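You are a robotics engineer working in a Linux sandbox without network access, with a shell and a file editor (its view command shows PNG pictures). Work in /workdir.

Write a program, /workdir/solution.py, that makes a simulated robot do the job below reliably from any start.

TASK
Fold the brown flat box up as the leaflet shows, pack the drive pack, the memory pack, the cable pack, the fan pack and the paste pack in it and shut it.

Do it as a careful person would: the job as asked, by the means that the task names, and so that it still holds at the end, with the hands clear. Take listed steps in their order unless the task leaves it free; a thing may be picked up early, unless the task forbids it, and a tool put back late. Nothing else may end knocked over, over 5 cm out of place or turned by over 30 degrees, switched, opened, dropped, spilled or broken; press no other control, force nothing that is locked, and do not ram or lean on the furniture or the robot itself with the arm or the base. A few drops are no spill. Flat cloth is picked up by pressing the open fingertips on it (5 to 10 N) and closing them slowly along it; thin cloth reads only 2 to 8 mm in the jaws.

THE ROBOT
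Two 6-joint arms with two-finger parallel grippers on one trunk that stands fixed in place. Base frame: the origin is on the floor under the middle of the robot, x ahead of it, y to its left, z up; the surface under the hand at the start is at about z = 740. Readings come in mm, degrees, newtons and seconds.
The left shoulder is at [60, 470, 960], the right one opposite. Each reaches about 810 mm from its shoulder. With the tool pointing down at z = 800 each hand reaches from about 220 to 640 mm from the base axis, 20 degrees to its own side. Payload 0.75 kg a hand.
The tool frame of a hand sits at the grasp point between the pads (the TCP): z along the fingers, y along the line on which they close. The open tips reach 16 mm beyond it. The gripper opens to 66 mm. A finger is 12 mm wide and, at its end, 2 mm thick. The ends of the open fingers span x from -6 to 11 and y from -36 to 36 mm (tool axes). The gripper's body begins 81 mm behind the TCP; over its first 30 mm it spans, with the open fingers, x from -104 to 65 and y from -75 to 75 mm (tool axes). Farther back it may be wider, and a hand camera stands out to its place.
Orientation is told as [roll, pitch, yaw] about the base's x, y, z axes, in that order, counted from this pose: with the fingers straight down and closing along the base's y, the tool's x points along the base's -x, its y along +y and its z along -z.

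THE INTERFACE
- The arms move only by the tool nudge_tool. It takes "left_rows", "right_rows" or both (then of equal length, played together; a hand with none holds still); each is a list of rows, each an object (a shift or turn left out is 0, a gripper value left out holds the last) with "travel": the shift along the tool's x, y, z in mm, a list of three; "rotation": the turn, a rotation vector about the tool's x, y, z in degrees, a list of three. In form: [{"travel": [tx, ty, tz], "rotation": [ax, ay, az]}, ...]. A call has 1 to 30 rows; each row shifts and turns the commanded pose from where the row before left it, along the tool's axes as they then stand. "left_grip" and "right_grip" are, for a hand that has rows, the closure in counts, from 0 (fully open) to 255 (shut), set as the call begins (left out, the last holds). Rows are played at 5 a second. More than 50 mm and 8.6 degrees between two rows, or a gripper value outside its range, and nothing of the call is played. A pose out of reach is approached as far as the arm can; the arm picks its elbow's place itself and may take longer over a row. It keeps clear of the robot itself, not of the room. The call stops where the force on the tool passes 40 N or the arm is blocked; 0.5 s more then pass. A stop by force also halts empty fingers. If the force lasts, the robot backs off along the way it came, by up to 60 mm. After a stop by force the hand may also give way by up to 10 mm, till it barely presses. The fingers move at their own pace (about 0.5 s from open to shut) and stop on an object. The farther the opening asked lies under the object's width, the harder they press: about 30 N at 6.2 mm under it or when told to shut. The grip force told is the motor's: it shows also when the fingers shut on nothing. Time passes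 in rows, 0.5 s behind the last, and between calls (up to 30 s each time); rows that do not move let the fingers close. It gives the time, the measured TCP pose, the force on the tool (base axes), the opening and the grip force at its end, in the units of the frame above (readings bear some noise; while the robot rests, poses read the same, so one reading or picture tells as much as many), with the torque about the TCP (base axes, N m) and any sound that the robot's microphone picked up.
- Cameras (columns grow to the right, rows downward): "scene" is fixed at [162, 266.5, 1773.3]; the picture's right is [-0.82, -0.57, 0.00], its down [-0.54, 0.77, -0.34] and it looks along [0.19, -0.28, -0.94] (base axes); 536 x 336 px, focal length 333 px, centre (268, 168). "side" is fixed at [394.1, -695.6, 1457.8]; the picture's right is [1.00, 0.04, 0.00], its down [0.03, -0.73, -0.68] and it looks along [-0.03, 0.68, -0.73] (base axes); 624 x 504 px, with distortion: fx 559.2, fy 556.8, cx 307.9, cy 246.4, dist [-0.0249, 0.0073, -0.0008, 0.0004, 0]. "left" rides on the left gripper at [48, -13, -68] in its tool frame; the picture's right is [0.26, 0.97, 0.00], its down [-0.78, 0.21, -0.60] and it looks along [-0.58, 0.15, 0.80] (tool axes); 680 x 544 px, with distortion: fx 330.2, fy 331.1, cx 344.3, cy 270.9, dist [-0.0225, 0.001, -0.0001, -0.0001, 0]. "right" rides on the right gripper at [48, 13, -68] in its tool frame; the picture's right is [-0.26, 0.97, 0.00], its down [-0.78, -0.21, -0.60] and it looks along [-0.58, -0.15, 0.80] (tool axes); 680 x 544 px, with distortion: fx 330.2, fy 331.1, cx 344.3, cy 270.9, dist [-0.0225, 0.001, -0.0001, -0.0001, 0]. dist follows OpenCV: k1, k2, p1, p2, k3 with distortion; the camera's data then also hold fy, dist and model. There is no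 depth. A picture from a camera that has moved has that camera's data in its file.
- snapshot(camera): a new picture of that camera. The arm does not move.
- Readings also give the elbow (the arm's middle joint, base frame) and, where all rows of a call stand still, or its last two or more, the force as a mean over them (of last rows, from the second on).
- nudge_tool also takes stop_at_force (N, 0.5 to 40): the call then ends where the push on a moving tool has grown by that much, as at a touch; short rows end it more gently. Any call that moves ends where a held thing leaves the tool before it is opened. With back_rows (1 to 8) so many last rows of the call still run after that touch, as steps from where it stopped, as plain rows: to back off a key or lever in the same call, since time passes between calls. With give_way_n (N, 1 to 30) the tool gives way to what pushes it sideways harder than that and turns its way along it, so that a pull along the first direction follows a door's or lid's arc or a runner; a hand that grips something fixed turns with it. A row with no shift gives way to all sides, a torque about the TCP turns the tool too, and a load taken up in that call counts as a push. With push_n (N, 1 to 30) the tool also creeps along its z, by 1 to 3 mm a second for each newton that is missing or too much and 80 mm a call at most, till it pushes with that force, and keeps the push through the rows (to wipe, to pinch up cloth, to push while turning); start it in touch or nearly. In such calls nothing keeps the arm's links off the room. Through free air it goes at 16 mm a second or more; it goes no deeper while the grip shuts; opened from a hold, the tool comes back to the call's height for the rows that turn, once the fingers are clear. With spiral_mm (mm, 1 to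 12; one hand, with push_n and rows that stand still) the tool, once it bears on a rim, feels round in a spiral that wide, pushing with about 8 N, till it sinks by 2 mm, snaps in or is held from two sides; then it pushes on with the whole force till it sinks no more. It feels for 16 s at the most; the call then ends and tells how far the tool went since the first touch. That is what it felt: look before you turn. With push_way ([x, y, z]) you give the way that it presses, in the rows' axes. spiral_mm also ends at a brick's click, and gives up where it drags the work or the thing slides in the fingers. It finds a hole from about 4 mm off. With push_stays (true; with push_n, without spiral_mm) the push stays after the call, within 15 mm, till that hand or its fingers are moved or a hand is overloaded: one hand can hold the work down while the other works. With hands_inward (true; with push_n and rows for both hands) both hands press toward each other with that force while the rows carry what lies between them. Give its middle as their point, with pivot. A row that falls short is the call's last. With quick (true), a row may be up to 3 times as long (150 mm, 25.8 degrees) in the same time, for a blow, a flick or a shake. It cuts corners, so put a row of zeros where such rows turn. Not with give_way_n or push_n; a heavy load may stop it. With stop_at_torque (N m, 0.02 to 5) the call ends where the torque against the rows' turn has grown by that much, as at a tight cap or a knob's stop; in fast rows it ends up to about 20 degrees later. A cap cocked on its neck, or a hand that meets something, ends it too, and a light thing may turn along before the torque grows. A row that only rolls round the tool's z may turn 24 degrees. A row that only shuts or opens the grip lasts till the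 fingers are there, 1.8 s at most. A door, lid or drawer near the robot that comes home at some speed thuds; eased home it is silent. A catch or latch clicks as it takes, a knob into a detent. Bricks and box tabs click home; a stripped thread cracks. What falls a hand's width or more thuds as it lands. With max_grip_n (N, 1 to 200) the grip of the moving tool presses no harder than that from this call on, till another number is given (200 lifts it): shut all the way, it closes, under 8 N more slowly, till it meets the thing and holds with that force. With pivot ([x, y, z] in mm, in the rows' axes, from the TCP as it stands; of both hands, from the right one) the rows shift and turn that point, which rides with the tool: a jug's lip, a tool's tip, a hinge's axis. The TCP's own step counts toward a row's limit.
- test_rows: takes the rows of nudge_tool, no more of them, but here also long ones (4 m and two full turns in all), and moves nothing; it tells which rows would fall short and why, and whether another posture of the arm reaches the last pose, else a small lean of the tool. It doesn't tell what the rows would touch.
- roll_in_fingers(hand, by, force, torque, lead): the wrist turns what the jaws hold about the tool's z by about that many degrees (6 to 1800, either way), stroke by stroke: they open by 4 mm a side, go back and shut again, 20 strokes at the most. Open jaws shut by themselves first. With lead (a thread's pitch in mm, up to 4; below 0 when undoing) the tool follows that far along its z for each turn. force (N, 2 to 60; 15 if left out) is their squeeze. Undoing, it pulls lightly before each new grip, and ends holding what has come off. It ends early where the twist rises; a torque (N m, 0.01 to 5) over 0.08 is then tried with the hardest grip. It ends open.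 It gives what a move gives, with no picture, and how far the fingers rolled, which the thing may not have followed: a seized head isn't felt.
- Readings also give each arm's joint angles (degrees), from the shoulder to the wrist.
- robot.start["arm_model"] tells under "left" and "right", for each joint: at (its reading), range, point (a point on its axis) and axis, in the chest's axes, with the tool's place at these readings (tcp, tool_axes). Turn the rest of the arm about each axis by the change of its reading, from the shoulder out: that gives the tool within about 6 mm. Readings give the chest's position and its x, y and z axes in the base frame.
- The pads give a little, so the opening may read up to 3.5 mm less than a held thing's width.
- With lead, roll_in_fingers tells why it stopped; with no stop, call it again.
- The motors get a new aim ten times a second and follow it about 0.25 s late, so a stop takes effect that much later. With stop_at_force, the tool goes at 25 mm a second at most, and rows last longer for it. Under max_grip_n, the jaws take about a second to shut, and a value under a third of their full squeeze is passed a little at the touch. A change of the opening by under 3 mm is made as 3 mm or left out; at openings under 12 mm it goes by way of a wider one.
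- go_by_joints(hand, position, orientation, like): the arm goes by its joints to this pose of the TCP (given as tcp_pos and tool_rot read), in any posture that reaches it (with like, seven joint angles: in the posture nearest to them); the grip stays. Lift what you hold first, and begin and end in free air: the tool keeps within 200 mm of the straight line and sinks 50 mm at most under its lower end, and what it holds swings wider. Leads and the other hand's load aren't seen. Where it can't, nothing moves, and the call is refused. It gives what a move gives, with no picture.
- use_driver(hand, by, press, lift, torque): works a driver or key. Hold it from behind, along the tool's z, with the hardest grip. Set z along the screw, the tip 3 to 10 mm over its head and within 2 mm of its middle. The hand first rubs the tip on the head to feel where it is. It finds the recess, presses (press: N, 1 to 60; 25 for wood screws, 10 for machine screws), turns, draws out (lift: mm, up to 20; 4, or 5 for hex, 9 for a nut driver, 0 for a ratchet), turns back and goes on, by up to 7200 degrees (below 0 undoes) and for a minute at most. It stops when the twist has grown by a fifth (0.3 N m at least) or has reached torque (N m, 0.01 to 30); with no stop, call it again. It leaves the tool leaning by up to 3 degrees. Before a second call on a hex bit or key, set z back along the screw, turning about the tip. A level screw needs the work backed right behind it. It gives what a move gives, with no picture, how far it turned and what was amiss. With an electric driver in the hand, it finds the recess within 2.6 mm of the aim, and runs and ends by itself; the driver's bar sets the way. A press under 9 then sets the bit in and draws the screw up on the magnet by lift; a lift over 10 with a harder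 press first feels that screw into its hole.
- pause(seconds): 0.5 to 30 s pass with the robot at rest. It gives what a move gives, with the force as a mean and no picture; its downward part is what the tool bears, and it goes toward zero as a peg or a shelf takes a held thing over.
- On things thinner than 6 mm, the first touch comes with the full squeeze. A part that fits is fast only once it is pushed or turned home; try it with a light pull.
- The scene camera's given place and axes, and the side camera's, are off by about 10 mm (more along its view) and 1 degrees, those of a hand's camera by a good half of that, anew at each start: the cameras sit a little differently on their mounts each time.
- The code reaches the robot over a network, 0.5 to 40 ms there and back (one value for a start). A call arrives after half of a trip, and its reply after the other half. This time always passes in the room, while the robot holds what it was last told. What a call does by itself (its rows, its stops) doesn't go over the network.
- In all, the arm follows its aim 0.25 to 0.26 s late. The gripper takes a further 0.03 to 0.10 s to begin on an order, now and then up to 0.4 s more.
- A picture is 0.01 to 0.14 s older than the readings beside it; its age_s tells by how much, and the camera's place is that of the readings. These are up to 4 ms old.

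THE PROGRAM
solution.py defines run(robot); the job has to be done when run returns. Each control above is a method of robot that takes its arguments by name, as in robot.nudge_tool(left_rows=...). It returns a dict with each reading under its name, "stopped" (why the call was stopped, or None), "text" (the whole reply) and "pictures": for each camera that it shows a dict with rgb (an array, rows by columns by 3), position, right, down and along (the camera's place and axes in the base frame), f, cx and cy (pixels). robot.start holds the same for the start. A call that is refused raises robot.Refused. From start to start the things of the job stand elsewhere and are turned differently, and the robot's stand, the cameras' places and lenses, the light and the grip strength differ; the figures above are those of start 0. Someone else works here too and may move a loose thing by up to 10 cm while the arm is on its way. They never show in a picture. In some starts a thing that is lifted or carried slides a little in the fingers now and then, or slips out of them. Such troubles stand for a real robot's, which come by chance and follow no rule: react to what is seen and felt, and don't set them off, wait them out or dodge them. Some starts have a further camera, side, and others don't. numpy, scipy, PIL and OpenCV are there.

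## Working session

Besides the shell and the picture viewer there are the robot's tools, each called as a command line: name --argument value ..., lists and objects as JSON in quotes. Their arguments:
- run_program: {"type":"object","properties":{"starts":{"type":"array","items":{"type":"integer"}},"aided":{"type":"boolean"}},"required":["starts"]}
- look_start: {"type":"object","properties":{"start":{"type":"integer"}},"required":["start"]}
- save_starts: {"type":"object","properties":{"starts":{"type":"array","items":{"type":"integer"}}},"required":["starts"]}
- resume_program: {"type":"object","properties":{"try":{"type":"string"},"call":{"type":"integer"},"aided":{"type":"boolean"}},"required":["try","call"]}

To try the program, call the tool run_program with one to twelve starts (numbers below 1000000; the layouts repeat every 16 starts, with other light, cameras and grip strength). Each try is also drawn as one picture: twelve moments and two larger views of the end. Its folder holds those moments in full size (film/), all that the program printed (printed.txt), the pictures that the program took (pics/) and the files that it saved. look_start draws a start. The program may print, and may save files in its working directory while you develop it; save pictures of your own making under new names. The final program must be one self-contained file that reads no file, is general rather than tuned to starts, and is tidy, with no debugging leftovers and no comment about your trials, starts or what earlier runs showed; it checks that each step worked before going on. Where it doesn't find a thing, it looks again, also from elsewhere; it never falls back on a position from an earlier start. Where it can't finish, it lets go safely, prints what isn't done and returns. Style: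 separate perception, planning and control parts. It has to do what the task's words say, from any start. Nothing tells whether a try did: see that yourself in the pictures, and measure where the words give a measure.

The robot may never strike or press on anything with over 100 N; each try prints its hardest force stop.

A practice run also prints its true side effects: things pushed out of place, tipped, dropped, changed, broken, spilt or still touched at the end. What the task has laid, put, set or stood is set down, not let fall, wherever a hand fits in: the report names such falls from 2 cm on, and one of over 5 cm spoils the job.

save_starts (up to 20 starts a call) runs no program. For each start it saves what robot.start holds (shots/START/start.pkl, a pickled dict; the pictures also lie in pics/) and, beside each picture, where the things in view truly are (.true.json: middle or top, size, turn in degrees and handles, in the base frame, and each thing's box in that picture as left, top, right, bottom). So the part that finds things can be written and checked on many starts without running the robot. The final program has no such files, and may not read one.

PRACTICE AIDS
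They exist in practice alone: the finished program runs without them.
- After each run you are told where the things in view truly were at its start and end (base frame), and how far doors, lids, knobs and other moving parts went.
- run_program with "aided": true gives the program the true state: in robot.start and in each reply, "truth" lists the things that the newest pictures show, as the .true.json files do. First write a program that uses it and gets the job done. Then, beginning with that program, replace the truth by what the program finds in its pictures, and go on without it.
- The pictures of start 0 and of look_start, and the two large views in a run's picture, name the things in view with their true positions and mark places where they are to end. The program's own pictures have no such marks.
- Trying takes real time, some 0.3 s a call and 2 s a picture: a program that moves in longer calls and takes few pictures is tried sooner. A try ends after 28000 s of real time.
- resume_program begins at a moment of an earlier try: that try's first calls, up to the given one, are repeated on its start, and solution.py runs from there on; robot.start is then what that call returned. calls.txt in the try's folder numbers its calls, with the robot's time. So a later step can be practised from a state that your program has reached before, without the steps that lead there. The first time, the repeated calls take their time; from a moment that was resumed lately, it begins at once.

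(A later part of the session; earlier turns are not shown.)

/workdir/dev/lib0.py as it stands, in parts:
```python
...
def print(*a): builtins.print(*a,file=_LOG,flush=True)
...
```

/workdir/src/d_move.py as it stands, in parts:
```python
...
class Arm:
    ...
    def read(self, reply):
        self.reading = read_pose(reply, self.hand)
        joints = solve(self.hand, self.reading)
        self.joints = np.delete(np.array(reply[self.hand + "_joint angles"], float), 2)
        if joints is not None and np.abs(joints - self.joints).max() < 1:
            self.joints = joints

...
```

```bash
cd /workdir
cat src/a_geom.py src/b_see.py | cut -c1-200
```

```text
"""Fold a flat mailer box, put five packs into it and shut it, with two soft arms.

Lengths are in mm and angles in degrees; poses are 4 x 4 matrices in the base frame.
"""
import collections
import contextlib
import copy
import functools
import itertools
import math
import operator
import re

import cv2
import numpy as np
from scipy.ndimage import map_coordinates
from scipy.optimize import least_squares
from scipy.spatial import ConvexHull, cKDTree
from scipy.spatial.distance import cdist
from scipy.spatial.transform import Rotation

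TABLE = 740.0
HANDS = ("left", "right")
X, Y, Z = np.eye(3)
by_score = operator.itemgetter(0)


class Failed(Exception):
    """A step went wrong; it may be tried again."""


class GivenUp(Exception):
    """A step went wrong too often."""


# ============================================================ geometry

def sin(angle):
    return math.sin(math.radians(angle))


def cos(angle):
    return math.cos(math.radians(angle))


def wrap(angle, period=360.0):
    return (angle + period / 2) % period - period / 2


def unit(vector):
    vector = np.asarray(vector, float)
    return vector / np.linalg.norm(vector, axis=-1, keepdims=True)


def rigid(position=(0, 0, 0), axes=None):
    pose = np.eye(4)
    pose[:3, 3] = position
    if axes is not None:
        pose[:3, :3] = axes
    return pose


def rotation(vector):
    """The matrix of a rotation vector given in degrees."""
    return cv2.Rodrigues(np.radians(np.asarray(vector, float)))[0]


def rotation_vector(matrix):
    return np.degrees(Rotation.from_matrix(matrix).as_rotvec())


def turn(axis, angle, about=(0, 0, 0)):
    axes = rotation(unit(axis) * angle)
    return rigid(about - axes @ np.asarray(about, float), axes)


def nudged(pose, change):
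    """The pose shifted and turned by a six-vector given in its own axes."""
    return pose @ rigid(change[:3], rotation(change[3:]))


def apply(pose, points):
    return np.asarray(points, float) @ pose[:3, :3].T + pose[:3, 3]


def inverse(pose):
    return rigid(-pose[:3, :3].T @ pose[:3, 3], pose[:3, :3].T)


def between(start, end, share):
    swing = rotation_vector(start[:3, :3].T @ end[:3, :3])
    return rigid(start[:3, 3] + share * (end[:3, 3] - start[:3, 3]), start[:3, :3] @ rotation(share * swing))


def apart(first, second):
    """Distance and angle between two poses."""
    swing = rotation_vector(first[:3, :3].T @ second[:3, :3])
    return np.linalg.norm(first[:3, 3] - second[:3, 3]), np.linalg.norm(swing)


def aligned(along, across):
    """Axes whose z is `along` and whose y lies toward `across`."""
    z = unit(along)
    y = unit(across - z * np.dot(across, z))
    return np.column_stack([np.cross(y, z), y, z])


# ============================================================ the arms

SHOULDER = {"left": np.array([60.0, 470.0, 960.0]), "right": np.array([60.0, -470.0, 960.0])}
MIRROR = {"left": -1.0, "right": 1.0}
UPPER_ARM = np.array([60.0, 0.0, 300.0])
FOREARM = 300.0
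WRIST_TO_TCP = 199.7
JOINT_RANGE = np.array([[-172, -101, 8, -170, 8, -170], [172, 68, 172, 170, 121, 170]], float)
JOINT_STIFFNESS = np.radians([75.0, 265.0, 227.0, 78.0, 80.0, 20.0])       # N m per degree
TOOL_AT_ZERO = np.diag([-1.0, 1.0, -1.0])
TIP = np.array([4.0, 0.0, 16.0])                  # between the fingertips, in the tool frame
WIDEST = 66.0


def forward(hand, joints):
    """The tool's pose, and each joint's axis with a point on it."""
    sign = MIRROR[hand]
    waist = rotation(Z * sign * joints[0])
    upper = waist @ rotation(Y * joints[1])
    fore = upper @ rotation(Y * joints[2])
    rolled = fore @ rotation(Z * sign * joints[3])
    tool = rolled @ rotation(Y * joints[4]) @ rotation(Z * sign * joints[5])
    elbow = SHOULDER[hand] + upper @ UPPER_ARM
    wrist = elbow + FOREARM * fore[:, 2]
    axes = np.array([sign * Z, waist[:, 1], waist[:, 1], sign * fore[:, 2], rolled[:, 1], sign * tool[:, 2]])
    points = np.array([SHOULDER[hand], SHOULDER[hand], elbow, wrist, wrist, wrist])
    return rigid(wrist + WRIST_TO_TCP * tool[:, 2], tool), axes, points


def solve(hand, pose):
    """The joint angles that give this pose of the tool, or None where it is too far."""
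    reach = pose[:3, 3] - WRIST_TO_TCP * pose[:3, 2] - SHOULDER[hand]
    span, upper = np.linalg.norm(reach), np.linalg.norm(UPPER_ARM)
    if not 20 < span < upper + FOREARM - 0.2:
        return None
    heading = math.degrees(math.atan2(reach[1], reach[0]))
    slope = math.degrees(math.acos(reach[2] / span))
    at_shoulder = math.acos((upper ** 2 + span ** 2 - FOREARM ** 2) / (2 * upper * span))
    at_wrist = math.acos((FOREARM ** 2 + span ** 2 - upper ** 2) / (2 * FOREARM * span))
    shoulder = slope - math.degrees(at_shoulder + math.atan2(UPPER_ARM[0], UPPER_ARM[2]))
    dip = slope + math.degrees(at_wrist)
    rest = (rotation(Z * heading) @ rotation(Y * dip)).T @ pose[:3, :3]
    first, pitch, last = np.degrees([math.atan2(rest[1, 2], rest[0, 2]), math.acos(np.clip(rest[2, 2], -1, 1)),
                                     math.atan2(rest[2, 1], -rest[2, 0])])
    sign = MIRROR[hand]
    return np.array([sign * heading, shoulder, dip - shoulder, sign * first, pitch, sign * last])


def within_reach(hand, pose):
    """The pose, drawn toward the shoulder if the arm would be all but straight."""
    reach = pose[:3, 3] - WRIST_TO_TCP * pose[:3, 2] - SHOULDER[hand]
    excess = np.linalg.norm(reach) - (np.linalg.norm(UPPER_ARM) + FOREARM - 2.5)
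    return rigid(-unit(reach) * max(excess, 0.0)) @ pose


def joint_load(hand, joints, force, point):
    """The joint torques (N m) with which the tool exerts this force at this point of its frame."""
    pose, axes, points = forward(hand, joints)
    return np.cross(axes, apply(pose, point) - points) @ force / 1000


def read_pose(reply, hand):
    axes = Rotation.from_euler("xyz", reply[hand + "_tool_rot"], degrees=True).as_matrix()
    return rigid(reply[hand + "_tcp_pos"], axes @ TOOL_AT_ZERO)


# ============================================================ the box
# Its frame lies under the middle of the floor: u runs across, v toward the lid, z up.
# Panels with a + or - in their name lie on that side of u.

CARD = 3.0
SIDE_U, WALL_V, EAR_V, WING_U = 101.5, 86.5, 83.0, 96.0
RIDGE_V, INNER_V, LID_V, FLAP_V = 140.0, 146.5, 140.0, 302.4
LENGTH = {"side": 52.0, "wing": 46.5, "flap": 43.6, "front": 53.5}      # from a panel's crease to its edge
HALF_WIDTH = {"side": 70.0, "wing": 35.0, "flap": 70.0, "front": 80.0}  # how far from its middle it is worked


def box_panels():
    """Each panel's parent, a point on its crease, the way it leads from there, and its flat outline."""
    def both_ways(half):
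        return half + [(-u, v) for u, v in reversed(half)]

    panels = {
        "floor": (None, (0, 0), (0, 1), both_ways([(SIDE_U, -WALL_V), (SIDE_U, WALL_V)])),
        "front": ("floor", (0, -WALL_V), (0, -1), both_ways([(102, -RIDGE_V), (102, -WALL_V)])),
        "ridge": ("front", (0, -RIDGE_V), (0, -1), both_ways([(98.5, -INNER_V), (98.5, -RIDGE_V)])),
        "inner": ("ridge", (0, -INNER_V), (0, -1), both_ways([(96.5, -198), (98.5, -INNER_V)])),
        "back": ("floor", (0, WALL_V), (0, 1), both_ways([(102, WALL_V), (102, LID_V)])),
        "lid": ("back", (0, LID_V), (0, 1), both_ways([(98, LID_V), (99, FLAP_V)])),
        "flap": ("lid", (0, FLAP_V), (0, 1), both_ways([(94, FLAP_V), (82, 346)])),
    }
    for mark, s in (("+", 1), ("-", -1)):
        def placed(outline, along=1):
            return [(s * u, along * v) for u, v in outline][::s * along]

        ear = [(104, EAR_V), (152.5, EAR_V), (152.5, 123), (143, 143), (104, 143)]
        wing = [(WING_U, 145), (108.5, 148), (122, 160), (142.5, 193), (142.5, 280), (WING_U, 298.5)]
        side = [(SIDE_U, -EAR_V), (153.5, -EAR_V), (153.5, EAR_V), (SIDE_U, EAR_V)]
        panels["side" + mark] = ("floor", (s * SIDE_U, 0), (s, 0), placed(side))
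        panels["front ear" + mark] = ("side" + mark, (s * 128, -EAR_V), (0, -1), placed(ear, -1))
        panels["back ear" + mark] = ("side" + mark, (s * 128, EAR_V), (0, 1), placed(ear))
        panels["wing" + mark] = ("lid", (s * WING_U, 236), (s, 0), placed(wing))
    return panels


PANELS = box_panels()
CREASES = list(PANELS)[1:]
SIDES = ("side+", "side-")
# How the creases stand once the front wall's tabs are home, and once the lid is shut.
LOCKED = {"front": 90, "ridge": 79, "inner": 101, "side+": 89, "side-": 89, "front ear+": 90, "front ear-": 90}
SHUT = {"back": 89, "lid": 92, "flap": 87}


def kind(name):
    return name.rstrip("+-")


def twin(name):
    return kind(name) + ("-" if name.endswith("+") else "+")


def family(name):
    """A panel and all that hang on it."""
    return [name] + [kin for child in CREASES if PANELS[child][0] == name for kin in family(child)]


def crease_line(name):
    """A point on a panel's crease and the axis about which it folds, as the blank lies flat."""
    _, point, way, _ = PANELS[name]
    return np.array([*point, CARD / 2]), np.cross([*way, 0], Z)


def fold(frame, angles):
    """For each panel the pose that carries it from its place in the flat blank to where it stands."""
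    poses = {"floor": frame}
    for name in CREASES:
        point, axis = crease_line(name)
        poses[name] = poses[PANELS[name][0]] @ turn(axis, angles[name], point)
    return poses


def box_frame(x, y, yaw):
    return rigid((x, y, TABLE), rotation(Z * yaw))


def heading_of(frame):
    return math.degrees(math.atan2(frame[1, 0], frame[0, 0]))


def slab(name):
    """The corners of a panel, lower face first."""
    return np.array([(u, v, z) for z in (0, CARD) for u, v in PANELS[name][3]], float)


SLABS = {name: slab(name) for name in PANELS}


# ============================================================ the packs and the leaflet
# A pack's frame lies under its middle, with x across it. The leaflet's lies amid its foot, with y along that.

PACKS = {"drive": (46.0, 90.0, 17.0), "memory": (40.0, 82.0, 16.0), "cable": (42.0, 78.0, 18.0),
         "fan": (52.0, 52.0, 18.0), "paste": (24.0, 96.0, 18.0)}
COLUMNS = (-59.0, 0.0, 59.0)      # where across the floor three of them lie, with room for the fingers; two go on top
LEAFLET = np.array([(share * 144, y, share * 260) for share in np.linspace(0, 1, 16) for y in np.linspace(-210, 210, 22)])


def pack_points(name):
    """Points all over the top of a pack."""
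    width, length, height = PACKS[name]
    return np.array([(x, y, height) for x in np.linspace(-width, width, 5) / 2 for y in np.linspace(-length, length, 9) / 2])


# ============================================================ perception

class Picture:
    """A camera's picture and lens; `given` is the camera's pose as the robot tells it."""

    def __init__(self, name, data, in_hand=(), arms=()):
        self.name = name
        self.in_hand, self.arms = in_hand, arms       # solids that stand in the view: in the tool's frame, in the base's
        self.layers = None
        self.rgb = cv2.GaussianBlur(np.asarray(data["rgb"], np.float32), (0, 0), 0.8)
        axes = np.column_stack([data["right"], data["down"], data["along"]])
        self.given = rigid(data["position"], Rotation.from_matrix(axes).as_matrix())
        self.focal = np.array([data["f"], data.get("fy", data["f"])], float)
        self.centre = np.array([data["cx"], data["cy"]], float)
        self.radial = (0.0, 0.0) if data.get("dist") is None else data["dist"][:2]
        self.size = np.array(self.rgb.shape[1::-1])
        self.warmth = (self.rgb[..., 0] - self.rgb[..., 2]) / (self.rgb.sum(2) + 10)
        self.brightness = self.rgb.max(2)
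        self.hue = np.log((self.rgb[..., ::2] + 4) / (self.rgb[..., 1:2] + 4))

    def project(self, camera, points):
        """Pixels of points in space; points behind or far beside the camera land outside the picture."""
        seen = (np.asarray(points, float) - camera[:3, 3]) @ camera[:3, :3]
        flat = seen[..., :2] / np.maximum(seen[..., 2:], 1.0)
        square = np.minimum((flat ** 2).sum(-1, keepdims=True), 3.0)
        return flat * (1 + self.radial[0] * square + self.radial[1] * square ** 2) * self.focal + self.centre

    def holds(self, pixels, margin=0):
        return ((pixels >= margin) & (pixels <= self.size - 1 - margin)).all(-1)


def sample(image, pixels, outside=np.nan):
    return map_coordinates(image, [pixels[..., 1], pixels[..., 0]], order=1, cval=outside)


def image_normals(picture, camera, points, tangents, outward):
    """Pixels of points on edges, and there the edges' outward normals in the picture."""
    pixels = picture.project(camera, points)
    along = picture.project(camera, points + tangents) - pixels
    normals = unit(along[:, ::-1] * [1, -1] + 1e-9)
    way = ((picture.project(camera, points + outward) - pixels) * normals).sum(1)
    return pixels, normals * np.where(way < 0, -1, 1)[:, None]


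def find_edges(score, pixels, normals, reach, run=5):
    """How far along each normal the score drops from 1 to 0, nearest such place first; nan for none."""
    steps = np.arange(-reach - run, reach + run + 1)
    profile = sample(score, pixels[:, None] + steps[None, :, None] * normals[:, None])

    def at(offset):
        return profile[:, run + offset:run + offset + 2 * reach]

    with np.errstate(invalid="ignore", divide="ignore"):
        crossing = (at(0) >= 0.5) & (at(1) < 0.5)
        for offset in (run - 1, run):
            crossing &= (at(1 - offset) > 0.62) & (at(offset) < 0.38)
        place = steps[run:run + 2 * reach] + (at(0) - 0.5) / (at(0) - at(1))
    best = np.where(crossing, np.abs(place), np.inf).argmin(1)
    rows = np.arange(len(pixels))
    return np.where(crossing[rows, best], place[rows, best], np.nan)


def edge_samples(outline, spacing):
    """Points along a polyline, with its direction at each."""
    points, ways = [], []
    for start, end in zip(outline[:-1], outline[1:]):
        length = np.linalg.norm(end - start)
        count = int(length // spacing)
        for share in (np.arange(count) + 0.5) / max(count, 1):
            points.append(start + share * (end - start))
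            ways.append((end - start) / length)
    return np.array(points).reshape(-1, 3), np.array(ways).reshape(-1, 3)


# The open fingers' outlines in the right tool's frame, as its camera sees them.
FINGER_OUTLINES = np.array([[[14.0, -44.2, -9.4], [8.6, -33.3, 16.4], [-1.0, -32.6, 15.2], [-14.8, -36.6, -22.0]],
                            [[-14.0, 36.1, -22.0], [-0.6, 32.4, 14.6], [9.2, 32.8, 15.5], [14.4, 43.2, -9.5]]])


def hand_solids(opening, pack=None):
    """Solids round the fingers and the pack between them, in the tool's frame."""
    finger = [(x, opening / 2 + y, z) for xs, ys, z in (((-3, 11), (-1.5, 4), 17), ((-26, 24), (9, 44), -56))
              for x in xs for y in ys]
    solids = [np.array(finger) * [1, side, 1] for side in (1, -1)]
    if pack is not None:
        width, length, _ = PACKS[pack]
        corners = itertools.product((-length / 2 - 4, length / 2 + 10), (-width / 2 - 1, width / 2 + 1), (0, 26))
< truncated lines 367-443 >
..., eye, points):
    """Which of these points no panel hides from the eye."""
    into = np.linalg.inv([poses[name] for name in PANELS]).transpose(0, 2, 1)
    start = (np.r_[eye, 1] @ into)[:, None]
    way = (points - eye) @ into[:, :3]
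    share = (CARD / 2 - start[..., 2]) / (way[..., 2] + 1e-9)
    crossing = (start + share[..., None] * way)[..., [0, 1, 3]]
    inside = (crossing @ BORDERS.transpose(0, 2, 1) < 0).all(-1)
    return ~(inside & (share > 0) & (share < 0.985)).any(0)


def draw_solids(picture, camera, solids, shrink=1):
    """A mask of convex solids, each given by its corners."""
    mask = np.zeros(picture.size[::-1] // shrink, np.uint8)
    for corners in solids:
        depth = (corners - camera[:3, 3]) @ camera[:3, 2] - 15.0
        if depth.min() < 0:
            front, behind = np.nonzero(depth > 0)[0], np.nonzero(depth <= 0)[0]
            cuts = [corners[i] + (corners[j] - corners[i]) * depth[i] / (depth[i] - depth[j])
                    for i in front for j in behind]
            corners = np.array([*corners[front], *cuts])
        if len(corners):
            pixels = np.clip((picture.project(camera, corners) + 0.5) / shrink - 0.5, -3e4, 3e4)
            cv2.fillConvexPoly(mask, cv2.convexHull(np.round(pixels * 8).astype(np.int32)), 1, shift=3)
    return mask


class Scene:
    """What is known of the arms' and cameras' errors, the box's place and its creases, as one Gaussian."""

    JOINTS = {"left": slice(0, 6), "right": slice(6, 12)}
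    CAMERA = {"left": slice(12, 18), "right": slice(18, 24), "scene": slice(24, 30)}
    PLACE = slice(30, 33)
    ANGLE = {name: 33 + i for i, name in enumerate(CREASES)}
    JITTER = slice(33 + len(CREASES), 39 + len(CREASES))          # of the camera, in one picture

    def __init__(self, start):
        self.mount = {hand: inverse(read_pose(start, hand)) @ Picture(hand, start["pictures"][hand]).given for hand in HANDS}
        self.forget()

    def forget(self):
        self.mean = np.zeros(self.JITTER.stop)
        spread = np.full(self.JITTER.stop, 0.02)
        for hand in HANDS:
            spread[self.JOINTS[hand]] = [1.0, 0.7, 0.7, 2.5, 2.0, 1.5]
            spread[self.CAMERA[hand]] = [8, 8, 8, 0.5, 0.5, 0.5]
        spread[self.CAMERA["scene"]] = [10, 10, 18, 1, 1, 1]
        self.covariance = np.diag(spread ** 2)
        self.tones, self.table_hue = {}, {}
        self.leaflet, self.bare = None, np.zeros((0, 2))      # its frame, and the points where the table is empty
        self.carried = {}                             # which pack a hand holds
        self.loose, self.packed = {}, {}              # the packs' frames: in the base frame, and in the box's

    # ---- what is believed

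    @property
    def place(self):
        return self.mean[self.PLACE].copy()

    @property
    def frame(self):
        return box_frame(*self.place)

    @property
    def angles(self):
        return {name: self.mean[index] for name, index in self.ANGLE.items()}

    @property
    def panels(self):
        return fold(self.frame, self.angles)

    def solids(self, frame=None, angles=None):
        poses = fold(self.frame if frame is None else frame, {**self.angles, **(angles or {})})
        return [apply(poses[name], SLABS[name]) for name in PANELS]

    def obstacles(self, without=()):
        """Points on the leaflet and on the loose packs."""
        points = [apply(frame, pack_points(name)) for name, frame in self.loose.items() if name not in without]
        return np.vstack([np.zeros((0, 3)), *points] + ([] if self.leaflet is None else [apply(self.leaflet, LEAFLET)]))

    def supposing(self, place=None, angles=None):
        """A copy with the box elsewhere or folded otherwise."""
        scene = copy.copy(self)
        scene.mean, scene.covariance = self.mean.copy(), self.covariance.copy()
        scene.mean[self.PLACE] = self.place if place is None else place
        for name, angle in (angles or {}).items():
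            scene.mean[self.ANGLE[name]] = angle
        return scene

    def adopt(self, other):
        self.mean, self.covariance = other.mean, other.covariance

    def joint_errors(self, hand):
        return self.mean[self.JOINTS[hand]]

    def true_joints(self, picture):
        return solve(picture.name, picture.given @ inverse(self.mount[picture.name])) + self.joint_errors(picture.name)

    def camera(self, picture):
        """Where the camera really stood."""
        pose = picture.given
        if picture.name in HANDS:
            pose = forward(picture.name, self.true_joints(picture))[0] @ self.mount[picture.name]
        return nudged(pose, self.mean[self.CAMERA[picture.name]] + self.mean[self.JITTER])

    def assume(self, part, mean, covariance):
        """Forget what was known of this part of the state."""
        index = np.atleast_1d(np.arange(len(self.mean))[part])
        self.mean[index] = mean
        self.covariance[index, :] = 0
        self.covariance[:, index] = 0
        self.covariance[np.ix_(index, index)] = covariance

    def expect_place(self, place=None, shift=8.0, swing=3.0):
        self.assume(self.PLACE, self.place if place is None else place, np.diag([shift, shift, swing]) ** 2)

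    def expect_angle(self, name, angle, spread=4.0):
        self.assume(self.ANGLE[name], angle, spread ** 2)

    # ---- telling card from table

    def learn_tones(self, pictures):
        """Note how warm table and card look to a camera, from where the box is believed to lie."""
        card, table, hues = [], [], []
        for picture in pictures:
            mask = draw_solids(picture, self.camera(picture), self.solids())
            lit = picture.brightness > 0.5 * np.percentile(picture.brightness, 70)
            around = cv2.dilate(mask, np.ones((picture.size[0] // 8,) * 2, np.uint8)) > mask
            card.append(picture.warmth[(mask > 0) & lit])
            table.append(picture.warmth[around & lit])
            hues.append(picture.hue[around & lit])
        card, table = np.median(np.concatenate(card)), np.concatenate(table)
        blue = table < np.percentile(table, 10) + 0.06
        self.tones[pictures[0].name] = np.median(table[blue]), card
        self.table_hue[pictures[0].name] = np.median(np.concatenate(hues)[blue], axis=0)

    def hidden(self, picture):
        """A mask of what the robot itself covers in a picture."""
        mask = draw_solids(picture, self.camera(picture), picture.arms)
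        if picture.in_hand:
            mask |= draw_solids(picture, nudged(self.mount[picture.name], self.mean[self.CAMERA[picture.name]]), picture.in_hand)
        return mask > 0

    def layers(self, picture):
        """How much a picture looks like card (1) or table (0), nan where it can't be told; and masks of sure card and table."""
        if picture.layers is None:
            table, card = self.tones[picture.name]
            score = (picture.warmth - table) / (card - table)
            light = picture.brightness / np.percentile(picture.brightness, 75)
            light[self.hidden(picture)] = 0
            sure = [((np.abs(score - value) < 0.28) & (light > least)).astype(np.float32) for value, least in ((1.02, 0.1), (0, 0.3))]
            picture.layers = np.where((light > 0.3) & (score < 1.45), score, np.nan), *sure
        return picture.layers

    def agreement(self, pictures, choices=({},)):
        """For each choice of angles: how well the box so folded covers the card seen in the pictures, and no table."""
        totals = np.zeros(len(choices))
        for picture in pictures:
            shrink = 1 if picture.name == "scene" else 4
            _, card, table = self.layers(picture)
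            votes = cv2.resize(card - 2 * table, tuple(picture.size // shrink), interpolation=cv2.INTER_AREA)
            camera = self.camera(picture)
            for i, angles in enumerate(choices):
                totals[i] += votes[draw_solids(picture, camera, self.solids(None, angles), shrink) > 0].sum()
        return totals

    def misfit(self, pictures, names=PANELS):
        """The share of these panels at whose believed place the pictures show bare table."""
        poses = self.panels
        points = np.vstack([apply(poses[name], SURFACE[name]) for name in names])
        wrong = right = 0.0
        for picture in pictures:
            _, card, table = self.layers(picture)
            pixels = picture.project(self.camera(picture), points)
            margin = 3 if picture.name == "scene" else 9
            wrong += sample(cv2.erode(table, np.ones((margin, margin))), pixels, 0).sum()
            right += sample(card, pixels, 0).sum()
        return wrong / (wrong + right + 30)

    def edge_marks(self, pictures, names=PANELS, angles=None):
        """Marks for the points in view on these panels' cut edges: up to 0.55 where an edge shows, below 0 where none does."""
        poses, marks = fold(self.frame, {**self.angles, **(angles or {})}), []
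        points = np.vstack([apply(poses[name], CUTS[name][0]) for name in names])
        ways = np.vstack([CUTS[name][1] @ poses[name][:3, :3].T for name in names])
        for picture in pictures:
            camera, (_, card, table) = self.camera(picture), self.layers(picture)
            pixels, normals = image_normals(picture, camera, points, ways, ways)
            pace, weight = (0.6, 0.5) if picture.name == "scene" else (1.5, 1.0)
            across = pixels[:, None] + pace * np.arange(-3, 4)[:, None] * normals[:, None]
            blue, brown = sample(table, across, 0), sample(card, across, 0)
            known = ((blue + brown)[:, [0, -1]] > 0.5).all(1) & in_sight(poses, camera[:3, 3], points)
            shade, warmth = np.log(sample(picture.brightness, across, 0) + 8), sample(picture.warmth, across, 0)
            step = (np.abs(shade[:, 3:-1] - shade[:, 1:-3]) * (brown.max(1, keepdims=True) > 0.5)
                    + 2 * np.abs(warmth[:, 3:-1] - warmth[:, 1:-3])).max(1)
            marks.append(weight * (np.clip((step - 0.04) / 0.12, 0, 1) - 0.45 - (blue.min(1) > 0.5))[known])
        return np.concatenate(marks)

    # ---- fitting

    def outline(self, picture, camera, screens):
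        """The points on the box's outline that no screen covers: panel numbers, points, pixels, normals and depths."""
        poses, parts = self.panels, []
        for number, name in enumerate(PANELS):
            points, tangents = EDGES[name]
            outward = np.cross(tangents, Z)
            view = apply(inverse(poses[name]), camera[:3, 3]) - points
            upper = ((view * outward).sum(1) > 0) != (view[:, 2] > 0)
            axes = poses[name][:3, :3].T
            bulge = outward + np.where(upper, 1, -1)[:, None] * Z
            parts.append((np.full(len(points), number), apply(poses[name], points + upper[:, None] * CARD * Z),
                          tangents @ axes, bulge @ axes))
        numbers, points, tangents, outward = (np.concatenate(part) for part in zip(*parts))
        pixels, normals = image_normals(picture, camera, points, tangents, outward)
        depth = (points - camera[:3, 3]) @ camera[:3, 2]
        keep = picture.holds(pixels, 6) & (depth > 40)
        mask = draw_solids(picture, camera, self.solids() + list(screens)).astype(np.float32)
        gap = np.clip(4 * picture.focal[0] / np.maximum(depth, 40), 2.5, 12)[:, None]
        keep &= sample(mask, pixels + gap * normals, 0) + sample(mask, pixels + 2.5 * normals, 0) < 0.5
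        return numbers[keep], points[keep], pixels[keep], normals[keep], depth[keep]

    def sensitivity(self, picture, camera, numbers, points, pixels, normals):
        """How far each outline point moves along its normal for a unit change in each part of the state."""
        slope = np.column_stack([((picture.project(camera, points + 0.1 * axis) - pixels) * normals).sum(1) * 10
                                 for axis in (X, Y, Z)])

        def swing(axis, about):
            return np.radians((np.cross(axis, points - about) * slope).sum(1))

        rows = np.zeros((len(points), len(self.mean)))
        own = np.column_stack([slope @ camera[:3, :3]] + [swing(axis, camera[:3, 3]) for axis in camera[:3, :3].T])
        rows[:, self.CAMERA[picture.name]] = rows[:, self.JITTER] = -own
        if picture.name in HANDS:
            _, axes, centres = forward(picture.name, self.true_joints(picture))
            rows[:, self.JOINTS[picture.name]] = -np.column_stack([swing(*joint) for joint in zip(axes, centres)])
        rows[:, self.PLACE] = np.column_stack([slope[:, :2], swing(Z, self.frame[:3, 3])])
        poses = self.panels
        for number, name in enumerate(PANELS):
            while name != "floor":
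                point, axis = crease_line(name)
                moved = swing(poses[name][:3, :3] @ axis, apply(poses[name], point))
                rows[numbers == number, self.ANGLE[name]] = moved[numbers == number]
                name = PANELS[name][0]
        return rows

    def fit(self, picture, screens=()):
        """Bring the belief in line with the box's outline in a picture; tells if that could be done."""
        jitter = [0.3] * 3 + [0.02] * 3 if picture.name == "scene" else [0.6] * 3 + [0.15] * 3
        self.assume(self.JITTER, 0, np.diag(jitter) ** 2)
        score, run = self.layers(picture)[0], 3 if picture.name == "scene" else 5
        prior, weight = self.mean.copy(), np.linalg.inv(self.covariance)
        doubt, information, fitting = None, weight, np.zeros(0, bool)
        for _ in range(9):
            camera = self.camera(picture)
            numbers, points, pixels, normals, depth = self.outline(picture, camera, screens)
            if len(points) < 8:
                break
            rows = self.sensitivity(picture, camera, numbers, points, pixels, normals)
            noise = np.hypot(0.5, 0.7 * picture.focal[0] / depth)
            if doubt is None:
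                doubt = np.percentile(np.sqrt(((rows @ self.covariance) * rows).sum(1)), 90)
            offsets = find_edges(score, pixels, normals, int(np.clip(3 * doubt, 4, 60)), run)
            found = np.isfinite(offsets)
            rows, offsets, noise = rows[found], offsets[found], noise[found]
            width, step = np.maximum(noise, 0.5 * doubt), np.zeros(len(prior))
            for _ in range(4):
                trust = 0.4 / width ** 2 / (1 + ((offsets - rows @ step) / (1.5 * width)) ** 2)
                information = weight + (rows.T * trust) @ rows
                step = np.linalg.solve(information, (rows.T * trust) @ offsets + weight @ (prior - self.mean))
            self.mean += step
            fitting = np.abs(offsets - rows @ step) < 2 * noise
            doubt *= 0.55
        good, bad = int(fitting.sum()), int((~fitting).sum())
        if good < 15 or bad > 0.6 * good:
            self.mean = prior
            return False
        self.covariance = np.linalg.inv(information)
        self.mean[self.JITTER] = 0
        return True
```

```bash
cd /workdir && cat > dev/final.py <<'E'
import glob,ast,re,collections,sys
src=''.join(open(f).read() for f in sorted(glob.glob('/workdir/src/[a-y]_*.py')))
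out=''.join(l for l in src.splitlines(True) if '# DEV' not in l)
tree=ast.parse(out); compile(out,'solution.py','exec')
open('/workdir/solution.py','w').write(out)
uses=collections.Counter()
for n in ast.walk(tree):
    if isinstance(n,ast.Name) and isinstance(n.ctx,ast.Load): uses[n.id]+=1
    if isinstance(n,ast.Attribute) and isinstance(n.ctx,ast.Load): uses[n.attr]+=1
    if isinstance(n,ast.Constant) and isinstance(n.value,str): uses[n.value]+=1
defined=set(dir(__builtins__))
for n in ast.walk(tree):
    names=[]
    if isinstance(n,(ast.FunctionDef,ast.ClassDef)): names=[n.name]
    elif isinstance(n,ast.Name) and isinstance(n.ctx,ast.Store): names=[n.id]
    elif isinstance(n,ast.Attribute) and isinstance(n.ctx,ast.Store): names=[n.attr]
    elif isinstance(n,ast.alias): names=[n.asname or n.name]
    for k in names:
        if not uses[k] and not k.startswith('_') and k!='run': print('unused',k,getattr(n,'lineno',''))
import symtable,builtins
top=symtable.symtable(out,'s','exec'); known={s.get_name() for s in top.get_symbols() if s.is_assigned() or s.is_imported()}|set(dir(builtins))
def walk(t):
    for s in t.get_symbols():
        if s.is_global() and s.is_referenced() and s.get_name() not in known: print('UNDEFINED',s.get_name(),t.get_name())
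    for c in t.get_children(): walk(c)
walk(top)
for f in ast.walk(tree):
    if isinstance(f,ast.FunctionDef):
        L={n.id for n in ast.walk(f) if isinstance(n,ast.Name) and isinstance(n.ctx,ast.Load)}
        S={n.id for n in ast.walk(f) if isinstance(n,ast.Name) and isinstance(n.ctx,ast.Store)}|{a.arg for a in f.args.args}
        u=[k for k in S-L if k not in('_','self')]
        if u: print('unused local',f.name,u)
        sh=[k for k in S if k in known and k not in dir(builtins) and k!='run']
        if sh and '-v' in sys.argv: print('shadow',f.name,sh)
lines=out.split('\n'); print(len(lines),'lines;',sum(len(l)>120 for l in lines),'over 120; longest',max(map(len,lines)))
for w in ('truth','open(','pickle','log(','start ','trial','DEV','TODO'):
    k=[i+1 for i,l in enumerate(lines) if re.search(r'(?<![\w.])'+re.escape(w),l.split('#',1)[1] if w in('start ','trial') and '#' in l else '' if w in('start ','trial') else l)]
    if k: print(w,k)
E
python3 dev/final.py -v; awk 'length>120{print FILENAME":"FNR": "$0}' src/*.py | grep -v '# DEV' | cut -c1-175 | sed 's/^src\///' | wc; sed -n '88,170p' src/b_see.py | cut -c1-200
```

```text
shadow between ['share']
shadow aligned ['z', 'y']
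shadow box_panels ['side']
shadow kind ['name']
shadow twin ['name']
shadow family ['name']
shadow crease_line ['name']
shadow fold ['name']
shadow box_frame ['x', 'y']
shadow slab ['z', 'name']
shadow pack_points ['x', 'name', 'y']
shadow find_edges ['steps']
shadow edge_samples ['share']
shadow hand_solids ['z', 'y', 'x', 'side']
shadow measure_mount ['offsets', 'moved']
shadow panel_samples ['name']
shadow panel_surface ['name']
shadow cut_edges ['name']
shadow borders ['name']
shadow in_sight ['name', 'share']
shadow draw_solids ['front', 'depth']
shadow hue_distance ['name', 'share']
shadow reach_of ['name']
shadow read_crease ['name']
shadow read_shape ['name']
shadow loose_creases ['name']
shadow make_out ['name']
shadow search_leaflet ['x', 'y']
shadow match_pack ['name', 'y', 'x']
shadow in_tray ['name']
shadow level_under ['name']
shadow search_pack ['name']
shadow locate_pack ['name']
shadow balls ['share']
shadow parked ['side']
shadow joint_path ['share']
shadow passed_through ['share']
shadow hinge_frame ['name']
shadow against_ear ['name']
shadow offsets ['name']
shadow plan_tipping ['name']
shadow plan_sweep ['name', 'depth']
shadow plan_ear ['name', 'side']
shadow tipped ['name', 'share']
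shadow pinching_panel ['name', 'share']
shadow plan_lid_panel ['name']
shadow lid_panels ['back', 'lid']
shadow on_lid ['lid', 'back']
shadow on_flap ['lid']
shadow astride_lid ['lid']
shadow plan_tuck ['lid']
shadow around_pack ['name']
shadow turned_alike ['name']
shadow plan_setting ['name']
shadow plan_picking ['name']
shadow slots ['name']
shadow plan_packing ['name']
shadow footprints ['name']
shadow clearance ['name']
shadow free_spots ['name', 'y', 'x']
shadow handy_spots ['name']
shadow choose_spot ['name']
shadow mirrored ['x', 'y']
shadow crowding ['name', 'y', 'x', 'depth']
shadow packing_place ['name']
shadow way_out ['back']
shadow next_fold ['name']
shadow __init__ ['name']
shadow angles ['name']
shadow solids ['name']
shadow obstacles ['name']
shadow supposing ['name']
shadow expect_angle ['name']
shadow misfit ['name']
shadow edge_marks ['name']
shadow outline ['name', 'depth', 'gap']
shadow sensitivity ['name', 'moved']
shadow fit ['offsets', 'depth']
shadow like ['name']
shadow shining ['name']
shadow patch ['x', 'steps', 'y']
shadow terms ['x', 'y']
shadow terms ['x', 'y']
shadow __init__ ['name']
shadow hinge ['name']
shadow room ['x']
shadow __init__ ['name']
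shadow short_of ['name']
shadow learn_lag ['side']
shadow look_around ['x', 'y']
shadow find_packs ['name']
shadow survey ['name', 'on_lid']
shadow work ['steps']
shadow tip ['name', 'depth']
shadow fold_lid_panel ['name', 'share']
shadow sweep ['name', 'z', 'x']
shadow fold_ear ['name']
shadow lock_front ['name']
shadow shut_lid ['name']
shadow tuck_flap ['back', 'lid']
shadow see_pack ['name']
shadow pick_up ['name']
shadow still_holding ['name']
shadow set_down ['name']
shadow move_aside ['name']
shadow free_hands ['name']
shadow pack ['name']
shadow move_box ['name']
shadow take_step ['name']
shadow go_on ['name']
shadow waiting ['name']
shadow undone ['name']
shadow misses ['moved']
shadow astride ['back', 'lid']
2755 lines; 50 over 120; longest 134
     50     934    7013
        width, length, _ = PACKS[pack]
        corners = itertools.product((-length / 2 - 4, length / 2 + 10), (-width / 2 - 1, width / 2 + 1), (0, 26))
        solids.append(np.array(list(corners)))
    return solids


def measure_mount(hand, pictures, mount):
    """How a hand's camera really sits on it, from the dark fingers in its pictures: change and covariance."""
    grey = np.percentile([picture.brightness for picture in pictures], 65, axis=0)
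    dark, light = np.percentile(grey, (12, 70))
    score = np.clip((light - grey) / (light - dark), -0.2, 1.2)
    points, tangents, outward = [], [], []
    for outline in FINGER_OUTLINES * [1, MIRROR[hand], 1]:
        found, ways = edge_samples(outline, 2.0)
        points.append(found)
        tangents.append(ways)
        outward.append(unit(found - (0.7 * outline[1:3].mean(0) + 0.3 * outline[[0, 3]].mean(0))))
    points, tangents, outward = (np.vstack(part) for part in (points, tangents, outward))
    lens = pictures[0]
    _, normals = image_normals(lens, mount, points, tangents, outward)
    shifts = np.array(list(itertools.product(np.arange(-20, 21, 1.6), repeat=3)))
    pixels = lens.project(mount, points - (shifts @ mount[:3, :3].T)[:, None])
    contrast = sample(score, pixels - 5 * normals, 0.5) - sample(score, pixels + 5 * normals, 0.5)
    change = np.r_[shifts[contrast.mean(1).argmax()], 0, 0, 0]
    spread = np.array([10, 10, 10, 0.45, 0.45, 0.45])
    for reach in (10, 5, 4):
        pixels, normals = image_normals(lens, nudged(mount, change), points, tangents, outward)
        offsets = find_edges(score, pixels, normals, reach, run=4)
        good = np.isfinite(offsets)
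        if good.sum() < 20:
            return np.zeros(6), np.diag(spread ** 2)

        def misses(values):
            moved = lens.project(nudged(mount, values), points) - pixels
            return np.r_[((moved * normals).sum(1) - offsets)[good] / 1.5, values / spread]

        result = least_squares(misses, change, loss="soft_l1")
        change = result.x
    return change, np.linalg.inv(result.jac.T @ result.jac) + np.diag([0.4, 0.4, 0.4, 0, 0, 0]) ** 2


def panel_samples(name):
    corners = SLABS[name][:len(SLABS[name]) // 2]
    return edge_samples(np.vstack([corners, corners[:1]]), 6.0)


def panel_surface(name):
    """Points all over a panel."""
    outline = SLABS[name][:len(SLABS[name]) // 2, :2].astype(np.float32)
    low, high = outline.min(0), outline.max(0)
    inside = [(u, v, 0) for u in np.arange(low[0] + 7, high[0], 14) for v in np.arange(low[1] + 7, high[1], 14)
              if cv2.pointPolygonTest(outline, (float(u), float(v)), False) > 0]
    return np.vstack([panel_samples(name)[0], np.reshape(inside, (-1, 3))]) + Z * CARD / 2


def cut_edges(name):
    """Points on the edges of a panel that are no creases, and the edges' directions there."""
    points, ways = EDGES[name]
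    free = np.ones(len(points), bool)
    for hinged in (other for other in CREASES if name in (other, PANELS[other][0])):
        _, point, way, _ = PANELS[hinged]
        free &= np.abs((points[:, :2] - point) @ way) > 1
    return points[free] + Z * CARD / 2, ways[free]


def borders(name):
    """Six rows (a, b, c), with a u + b v + c below zero all over the panel."""
    corners = SLABS[name][:len(SLABS[name]) // 2]
    outward = unit(np.cross(np.roll(corners, -1, 0) - corners, Z))
    return np.resize(np.column_stack([outward[:, :2], -(outward * corners).sum(1)]), (6, 3))


EDGES = {name: panel_samples(name) for name in PANELS}
SURFACE = {name: panel_surface(name) for name in PANELS}
CUTS = {name: cut_edges(name) for name in PANELS}
BORDERS = np.array([borders(name) for name in PANELS])


def in_sight(poses, eye, points):
    """Which of these points no panel hides from the eye."""
    into = np.linalg.inv([poses[name] for name in PANELS]).transpose(0, 2, 1)
    start = (np.r_[eye, 1] @ into)[:, None]
    way = (points - eye) @ into[:, :3]
```

```bash
cd /workdir && cat src/b_see2.py | cut -c1-200; python3 -c "import black" 2>&1; python3 -c "import pyflakes" 2>&1; python3 -c "import yapf" 2>&1
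```

```text
# ---- finding things on the table

# How far red and blue stand over green in each thing, as logarithms beside the table's: the two ends of a range.
HUES = {"table": ((0, 0), (-0.03, 0.03)), "card": ((0.37, -0.38), (0.41, -0.44)), "paste": ((0.19, -0.11), (0.23, -0.15)),
        "drive": ((-0.03, 0.2), (-0.4, 0.45)), "memory": ((-0.36, -0.24), (-0.4, -0.65)),
        "cable": ((0.37, -0.58), (0.42, -1.7)), "fan": ((0.9, 0.15), (1.1, -0.3))}
SHINE = {"drive": 0.9, "memory": 0.8, "cable": 1.3, "fan": 1.1, "paste": 1.4}     # their brightness beside the table's
WORKTOP = box_frame(480, 0, 0), 330, 670          # the middle and half the size of the part of the table that is searched


def hue_distance(hue, name):
    start, end = np.array(HUES[name], np.float32)
    share = np.clip((hue - start) @ (end - start) / np.sum((end - start) ** 2), 0, 1)
    return np.linalg.norm(hue - start - share[..., None] * (end - start), axis=-1)


class Chart:
    """A picture laid out flat on a grid in the xy plane of a frame."""

    def __init__(self, scene, picture, frame, half_x, half_y, cell):
        self.frame, self.cell, self.table_hue = frame, cell, scene.table_hue.get(picture.name)
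        self.grid = np.stack(np.meshgrid(np.arange(-half_x, half_x, cell), np.arange(-half_y, half_y, cell), [0.0]), -1)[:, :, 0]
        self.pixels = picture.project(scene.camera(picture), apply(frame, self.grid)).astype(np.float32)
        self.hue, self.brightness = self.lay_out(picture.hue), self.lay_out(picture.brightness)
        self.hidden = self.lay_out(scene.hidden(picture)) > 0
        self.lit = (self.brightness > 0.3 * np.percentile(picture.brightness, 75)) & ~self.hidden

    def lay_out(self, image):
        return cv2.remap(image.astype(np.float32), self.pixels, None, cv2.INTER_LINEAR)

    def like(self, *names):
        """1 where the hue is that of one of these things, 0 where it is that of another or too dark to tell."""
        distances = {name: hue_distance(self.hue - self.table_hue, name) for name in HUES}
        own = np.min([distances.pop(name) for name in names], axis=0)
        other = np.min(list(distances.values()), axis=0)
        return np.clip((other / (other + own + 1e-6) - 0.3) / 0.4, 0, 1) * self.lit

    def shining(self, name, ground):
        """Like the top of a pack, in hue and in brightness beside the ground around it; its lettering is filled in."""
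        window = (int(110 / self.cell),) * 2
        usual = (cv2.blur(self.brightness * ground, window) + 0.1) / (cv2.blur(ground, window) + 0.001)
        top = self.like(name) * np.clip((self.brightness / usual / SHINE[name] - 0.45) / 0.3, 0, 1)
        disc = cv2.getStructuringElement(cv2.MORPH_ELLIPSE, (2 * int(11 / self.cell) + 1,) * 2)
        return cv2.morphologyEx(top.astype(np.float32), cv2.MORPH_CLOSE, disc)

    def patch(self, reach, yaw):
        """The coordinates, in a thing's own turned frame, of the cells round its middle."""
        steps = np.arange(-int(reach / self.cell), int(reach / self.cell) + 1) * self.cell
        x, y = np.meshgrid(steps, steps)
        return x * cos(yaw) + y * sin(yaw), y * cos(yaw) - x * sin(yaw)

    def band(self, distance, low, high):
        """A stencil of the cells whose distance lies between these two."""
        return np.clip(0.5 + np.minimum(distance - low, high - distance) / self.cell, 0, 1)

    def best(self, terms, yaws):
        """Where, and turned how, the means of some layers under their stencils add up to most: that sum and the frame."""
        best = (-np.inf, None)
        for yaw in yaws:
            total = sum(cv2.filter2D(layer.astype(np.float32), -1, (stencil / np.abs(stencil).sum()).astype(np.float32),
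                                     borderType=cv2.BORDER_CONSTANT) for layer, stencil in terms(yaw))
            at = np.unravel_index(total.argmax(), total.shape)
            if total[at] > best[0]:
                best = (float(total[at]), self.frame @ rigid(self.grid[at], rotation(Z * yaw)))
        return best


def place_of(frame):
    return np.array([*frame[:2, 3], heading_of(frame)])


def search_box(scene, picture, yaws):
    """The best match anywhere on the table for the box as it is believed to be folded: its score and its place."""
    chart, eye = Chart(scene, picture, *WORKTOP, 4.0), scene.camera(picture)[:3, 3]
    warmth = chart.lay_out(picture.warmth)
    middle = chart.lit & (np.abs(chart.grid[..., 0] + 40) < 140) & (np.abs(chart.grid[..., 1]) < 500)
    table, card = scene.tones.get(picture.name) or np.percentile(warmth[middle], (20, 80))
    score = np.where(chart.lit, (warmth - table) / (card - table), 0.5)
    votes = (np.abs(score - 1) < 0.3).astype(np.float32) - (score < 0.3)

    def terms(yaw):
        mask = np.zeros((201, 201), np.uint8)
        for corners in scene.solids(box_frame(*scene.place[:2], yaw)):
            shadow = eye + (corners - eye) * (eye[2] - TABLE) / (eye[2] - corners[:, 2:])
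            cells = (shadow[:, :2] - scene.place[:2]) / chart.cell + 100
            cv2.fillConvexPoly(mask, cv2.convexHull(np.round(cells).astype(np.int32)), 1)
        return [(votes, 2.0 * mask - cv2.dilate(mask, np.ones((11, 11), np.uint8)))]

    score, frame = chart.best(terms, yaws)
    return score, place_of(frame)


SWING = {"side": (0, 112), "front ear": (-70, 112), "back ear": (-70, 112), "wing": (0, 120), "flap": (0, 112)}
# Rough shapes that the front wall and the lid may have.
SHAPES = {"front": [{"front": front, "ridge": ridge, "inner": inner} for front in range(0, 91, 10)
                    for ridge, inner in ((0, 0), (30, 65), (55, 54), (79, 101))],
          "back": [{"back": back, "lid": lid, "flap": 62} for back in range(0, 91, 9) for lid in range(0, 82, 9)] + [SHUT]}
LOST = 0.05                       # with a greater misfit the box isn't where or how it is believed to be


def refit(scene, pictures, screens=()):
    for picture in pictures:
        scene.fit(picture, screens)


def reach_of(scene, name):
    """Solids round all the places where a crease may bring its panels."""
    shapes = SHAPES[name][::7] if name in SHAPES else [{name: angle} for angle in np.linspace(*SWING[kind(name)], 5)]
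    swept = np.concatenate([np.vstack([apply(poses[kin], SLABS[kin]) for kin in family(name)])
                            for poses in (fold(scene.frame, {**scene.angles, **shape}) for shape in shapes)])
    corners = swept[ConvexHull(swept).vertices]
    return corners + 6 * unit(corners - corners.mean(0))


def read_crease(scene, pictures, name):
    """Set a crease's angle to the one at which its panel's edges show best; the expected angle is favoured."""
    index = scene.ANGLE[name]
    expected, spread = scene.mean[index], max(math.sqrt(scene.covariance[index, index]), 3.0)
    angles = np.arange(*SWING[kind(name)], 2.0)
    marks = [scene.edge_marks(pictures, [name], {name: angle}).sum() for angle in angles]
    marks = np.convolve(marks, [0.25, 0.5, 0.25], "same") - np.minimum(0.5 * ((angles - expected) / spread) ** 2, 5)
    near = angles[(marks > marks.max() - 1.5) & (np.abs(angles - angles[marks.argmax()]) < 12)]
    scene.expect_angle(name, near.mean(), max(near.std(), 1.5))


def read_shape(scene, pictures, root):
    """Set the creases of the front wall or the lid to the shape that fits the pictures best."""
    trials = [scene.supposing()]
    for number in np.argsort(-scene.agreement(pictures, SHAPES[root]))[:3]:
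        trials.append(scene.supposing())
        for name, angle in SHAPES[root][number].items():
            trials[-1].expect_angle(name, angle, 6)
    for trial in trials:
        refit(trial, pictures)
    marks = np.array([trial.edge_marks(pictures).sum() + 0.1 * trial.agreement(pictures)[0] for trial in trials])
    scene.adopt(trials[(marks + [8, 0, 0, 0]).argmax()])


def loose_creases(locked):
    """The creases that a knock may have changed; the front wall's and the back wall's stand for all beyond them."""
    return [name for name in CREASES if (name in SHAPES or kind(name) in SWING) and not (locked and name in LOCKED)]


def fits_pictures(scene, pictures, names=PANELS, least_mark=0.1):
    marks = scene.edge_marks(pictures, names)
    return scene.misfit(pictures, names) < LOST and marks.sum() + 3 > least_mark * len(marks)


def make_out(scene, pictures, doubtful):
    """Find the box's place and read these creases in the pictures, the scene camera's first; tells if all fits."""
    sure = [name for name in PANELS if not any(name in family(crease) for crease in doubtful)]
    scene.expect_place()
    refit(scene, pictures[::-1], [reach_of(scene, name) for name in doubtful])
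    if not fits_pictures(scene, pictures, sure):
        scene.expect_place(search_box(scene, pictures[0], scene.place[2] + np.arange(-60, 61, 3))[1], 10.0, 3.0)
        refit(scene, pictures, [reach_of(scene, name) for name in doubtful])
    for name in CREASES:
        if name in SHAPES and name in doubtful:
            read_shape(scene, pictures, name)
        elif name in doubtful or PANELS[name][0] in set(SIDES) & set(doubtful):
            read_crease(scene, pictures, name)
    refit(scene, pictures)
    return fits_pictures(scene, pictures)


def search_leaflet(scene, picture):
    """The best match for the leaflet's white foot: its score and its frame."""
    chart = Chart(scene, picture, box_frame(670, 0, 0), 190, 480, 4.0)
    paper = chart.like("paste") * (chart.brightness > 0.6 * np.percentile(chart.brightness, 60))

    def terms(yaw):
        x, y = chart.patch(250, yaw)
        outside = np.maximum(-x, np.abs(y) - 210)
        return [(paper, chart.band(outside, -12, 0) * (x < 24) - chart.band(outside, 0, 12) * (x < 0))]

    return chart.best(terms, range(-24, 25, 2))


def match_pack(scene, picture, name, frame, half, cell, yaws):
    """The best match for a pack that stands on the xy plane of a frame: its score and its frame."""
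    width, length, height = PACKS[name]
    chart = Chart(scene, picture, frame @ rigid(Z * height), *half, cell)
    ground = chart.like("table", "card")
    top = chart.shining(name, ground)
    if name == "paste" and scene.leaflet is not None:
        on_leaflet = apply(inverse(scene.leaflet) @ chart.frame, chart.grid)
        top *= (on_leaflet[..., 0] < -12) | (np.abs(on_leaflet[..., 1]) > 290)

    def terms(yaw):
        x, y = chart.patch(math.hypot(width, length) / 2 + 20, yaw)
        outside = np.maximum(np.abs(x) - width / 2, np.abs(y) - length / 2)
        return [(top, chart.band(outside, -8, 0)), (-top, chart.band(outside, 0, 7)),
                (0.4 * (ground + chart.hidden - 1), chart.band(outside, 7, 16))]

    score, found = chart.best(terms, yaws)
    return score, found @ rigid(Z * -height)


def in_tray(scene, name, frame):
    """Whether a pack in this frame lies wholly over the box's floor."""
    return bool((np.abs(apply(inverse(scene.frame) @ frame, pack_points(name))[:, :2]) < (SIDE_U + 4, WALL_V + 4)).all())


def level_under(scene, name, frame):
    """How high over the table a pack lies that is seen in this frame: it may have fallen on others in the box."""
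    points = apply(inverse(scene.frame) @ frame, pack_points(name))
    borne = np.zeros(len(points), bool)
    for other, place in scene.packed.items():
        borne |= (2 * np.abs(apply(inverse(place), points)[:, :2]) < PACKS[other][:2]).all(1)
    return CARD * in_tray(scene, name, frame) + PACKS[name][2] * min(2.5 * borne.mean(), 1.0)


def search_pack(scene, picture, name):
    """The best match for a pack anywhere on the table: its score and its frame."""
    score, frame = match_pack(scene, picture, name, WORKTOP[0], WORKTOP[1:], 3.0, range(0, 180, 10))
    sight = scene.camera(picture)[:3, 3] - apply(frame, Z * PACKS[name][2])
    return score, rigid(sight / sight[2] * level_under(scene, name, frame)) @ frame


def locate_pack(scene, picture, name, near, reach):
    """Look for a pack within this reach of a frame, and measure it: the match's score and the pack's frame."""
    _, rough = match_pack(scene, picture, name, near, (reach + 60,) * 2, 2.5, range(-90, 90, 8))
    return match_pack(scene, picture, name, rough, (75, 75), 1.0, np.arange(-6, 7, 1.5))


def bare_table(scene, pictures):
    """The points of the table on which nothing lies."""
    blue = seen = 0
    for picture in pictures:
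        chart = Chart(scene, picture, *WORKTOP, 6.0)
        blue = blue + np.maximum(chart.like("table"), (chart.brightness > 235) & (chart.hue[..., 0] < -0.03))
        seen = seen + chart.lit
    return apply(chart.frame, chart.grid[blue > 0.55 * seen + 0.1])[:, :2]
Traceback (most recent call last):
  File "<string>", line 1, in <module>
    import black
ModuleNotFoundError: No module named 'black'
Traceback (most recent call last):
  File "<string>", line 1, in <module>
    import pyflakes
ModuleNotFoundError: No module named 'pyflakes'
Traceback (most recent call last):
  File "<string>", line 1, in <module>
    import yapf
ModuleNotFoundError: No module named 'yapf'
```

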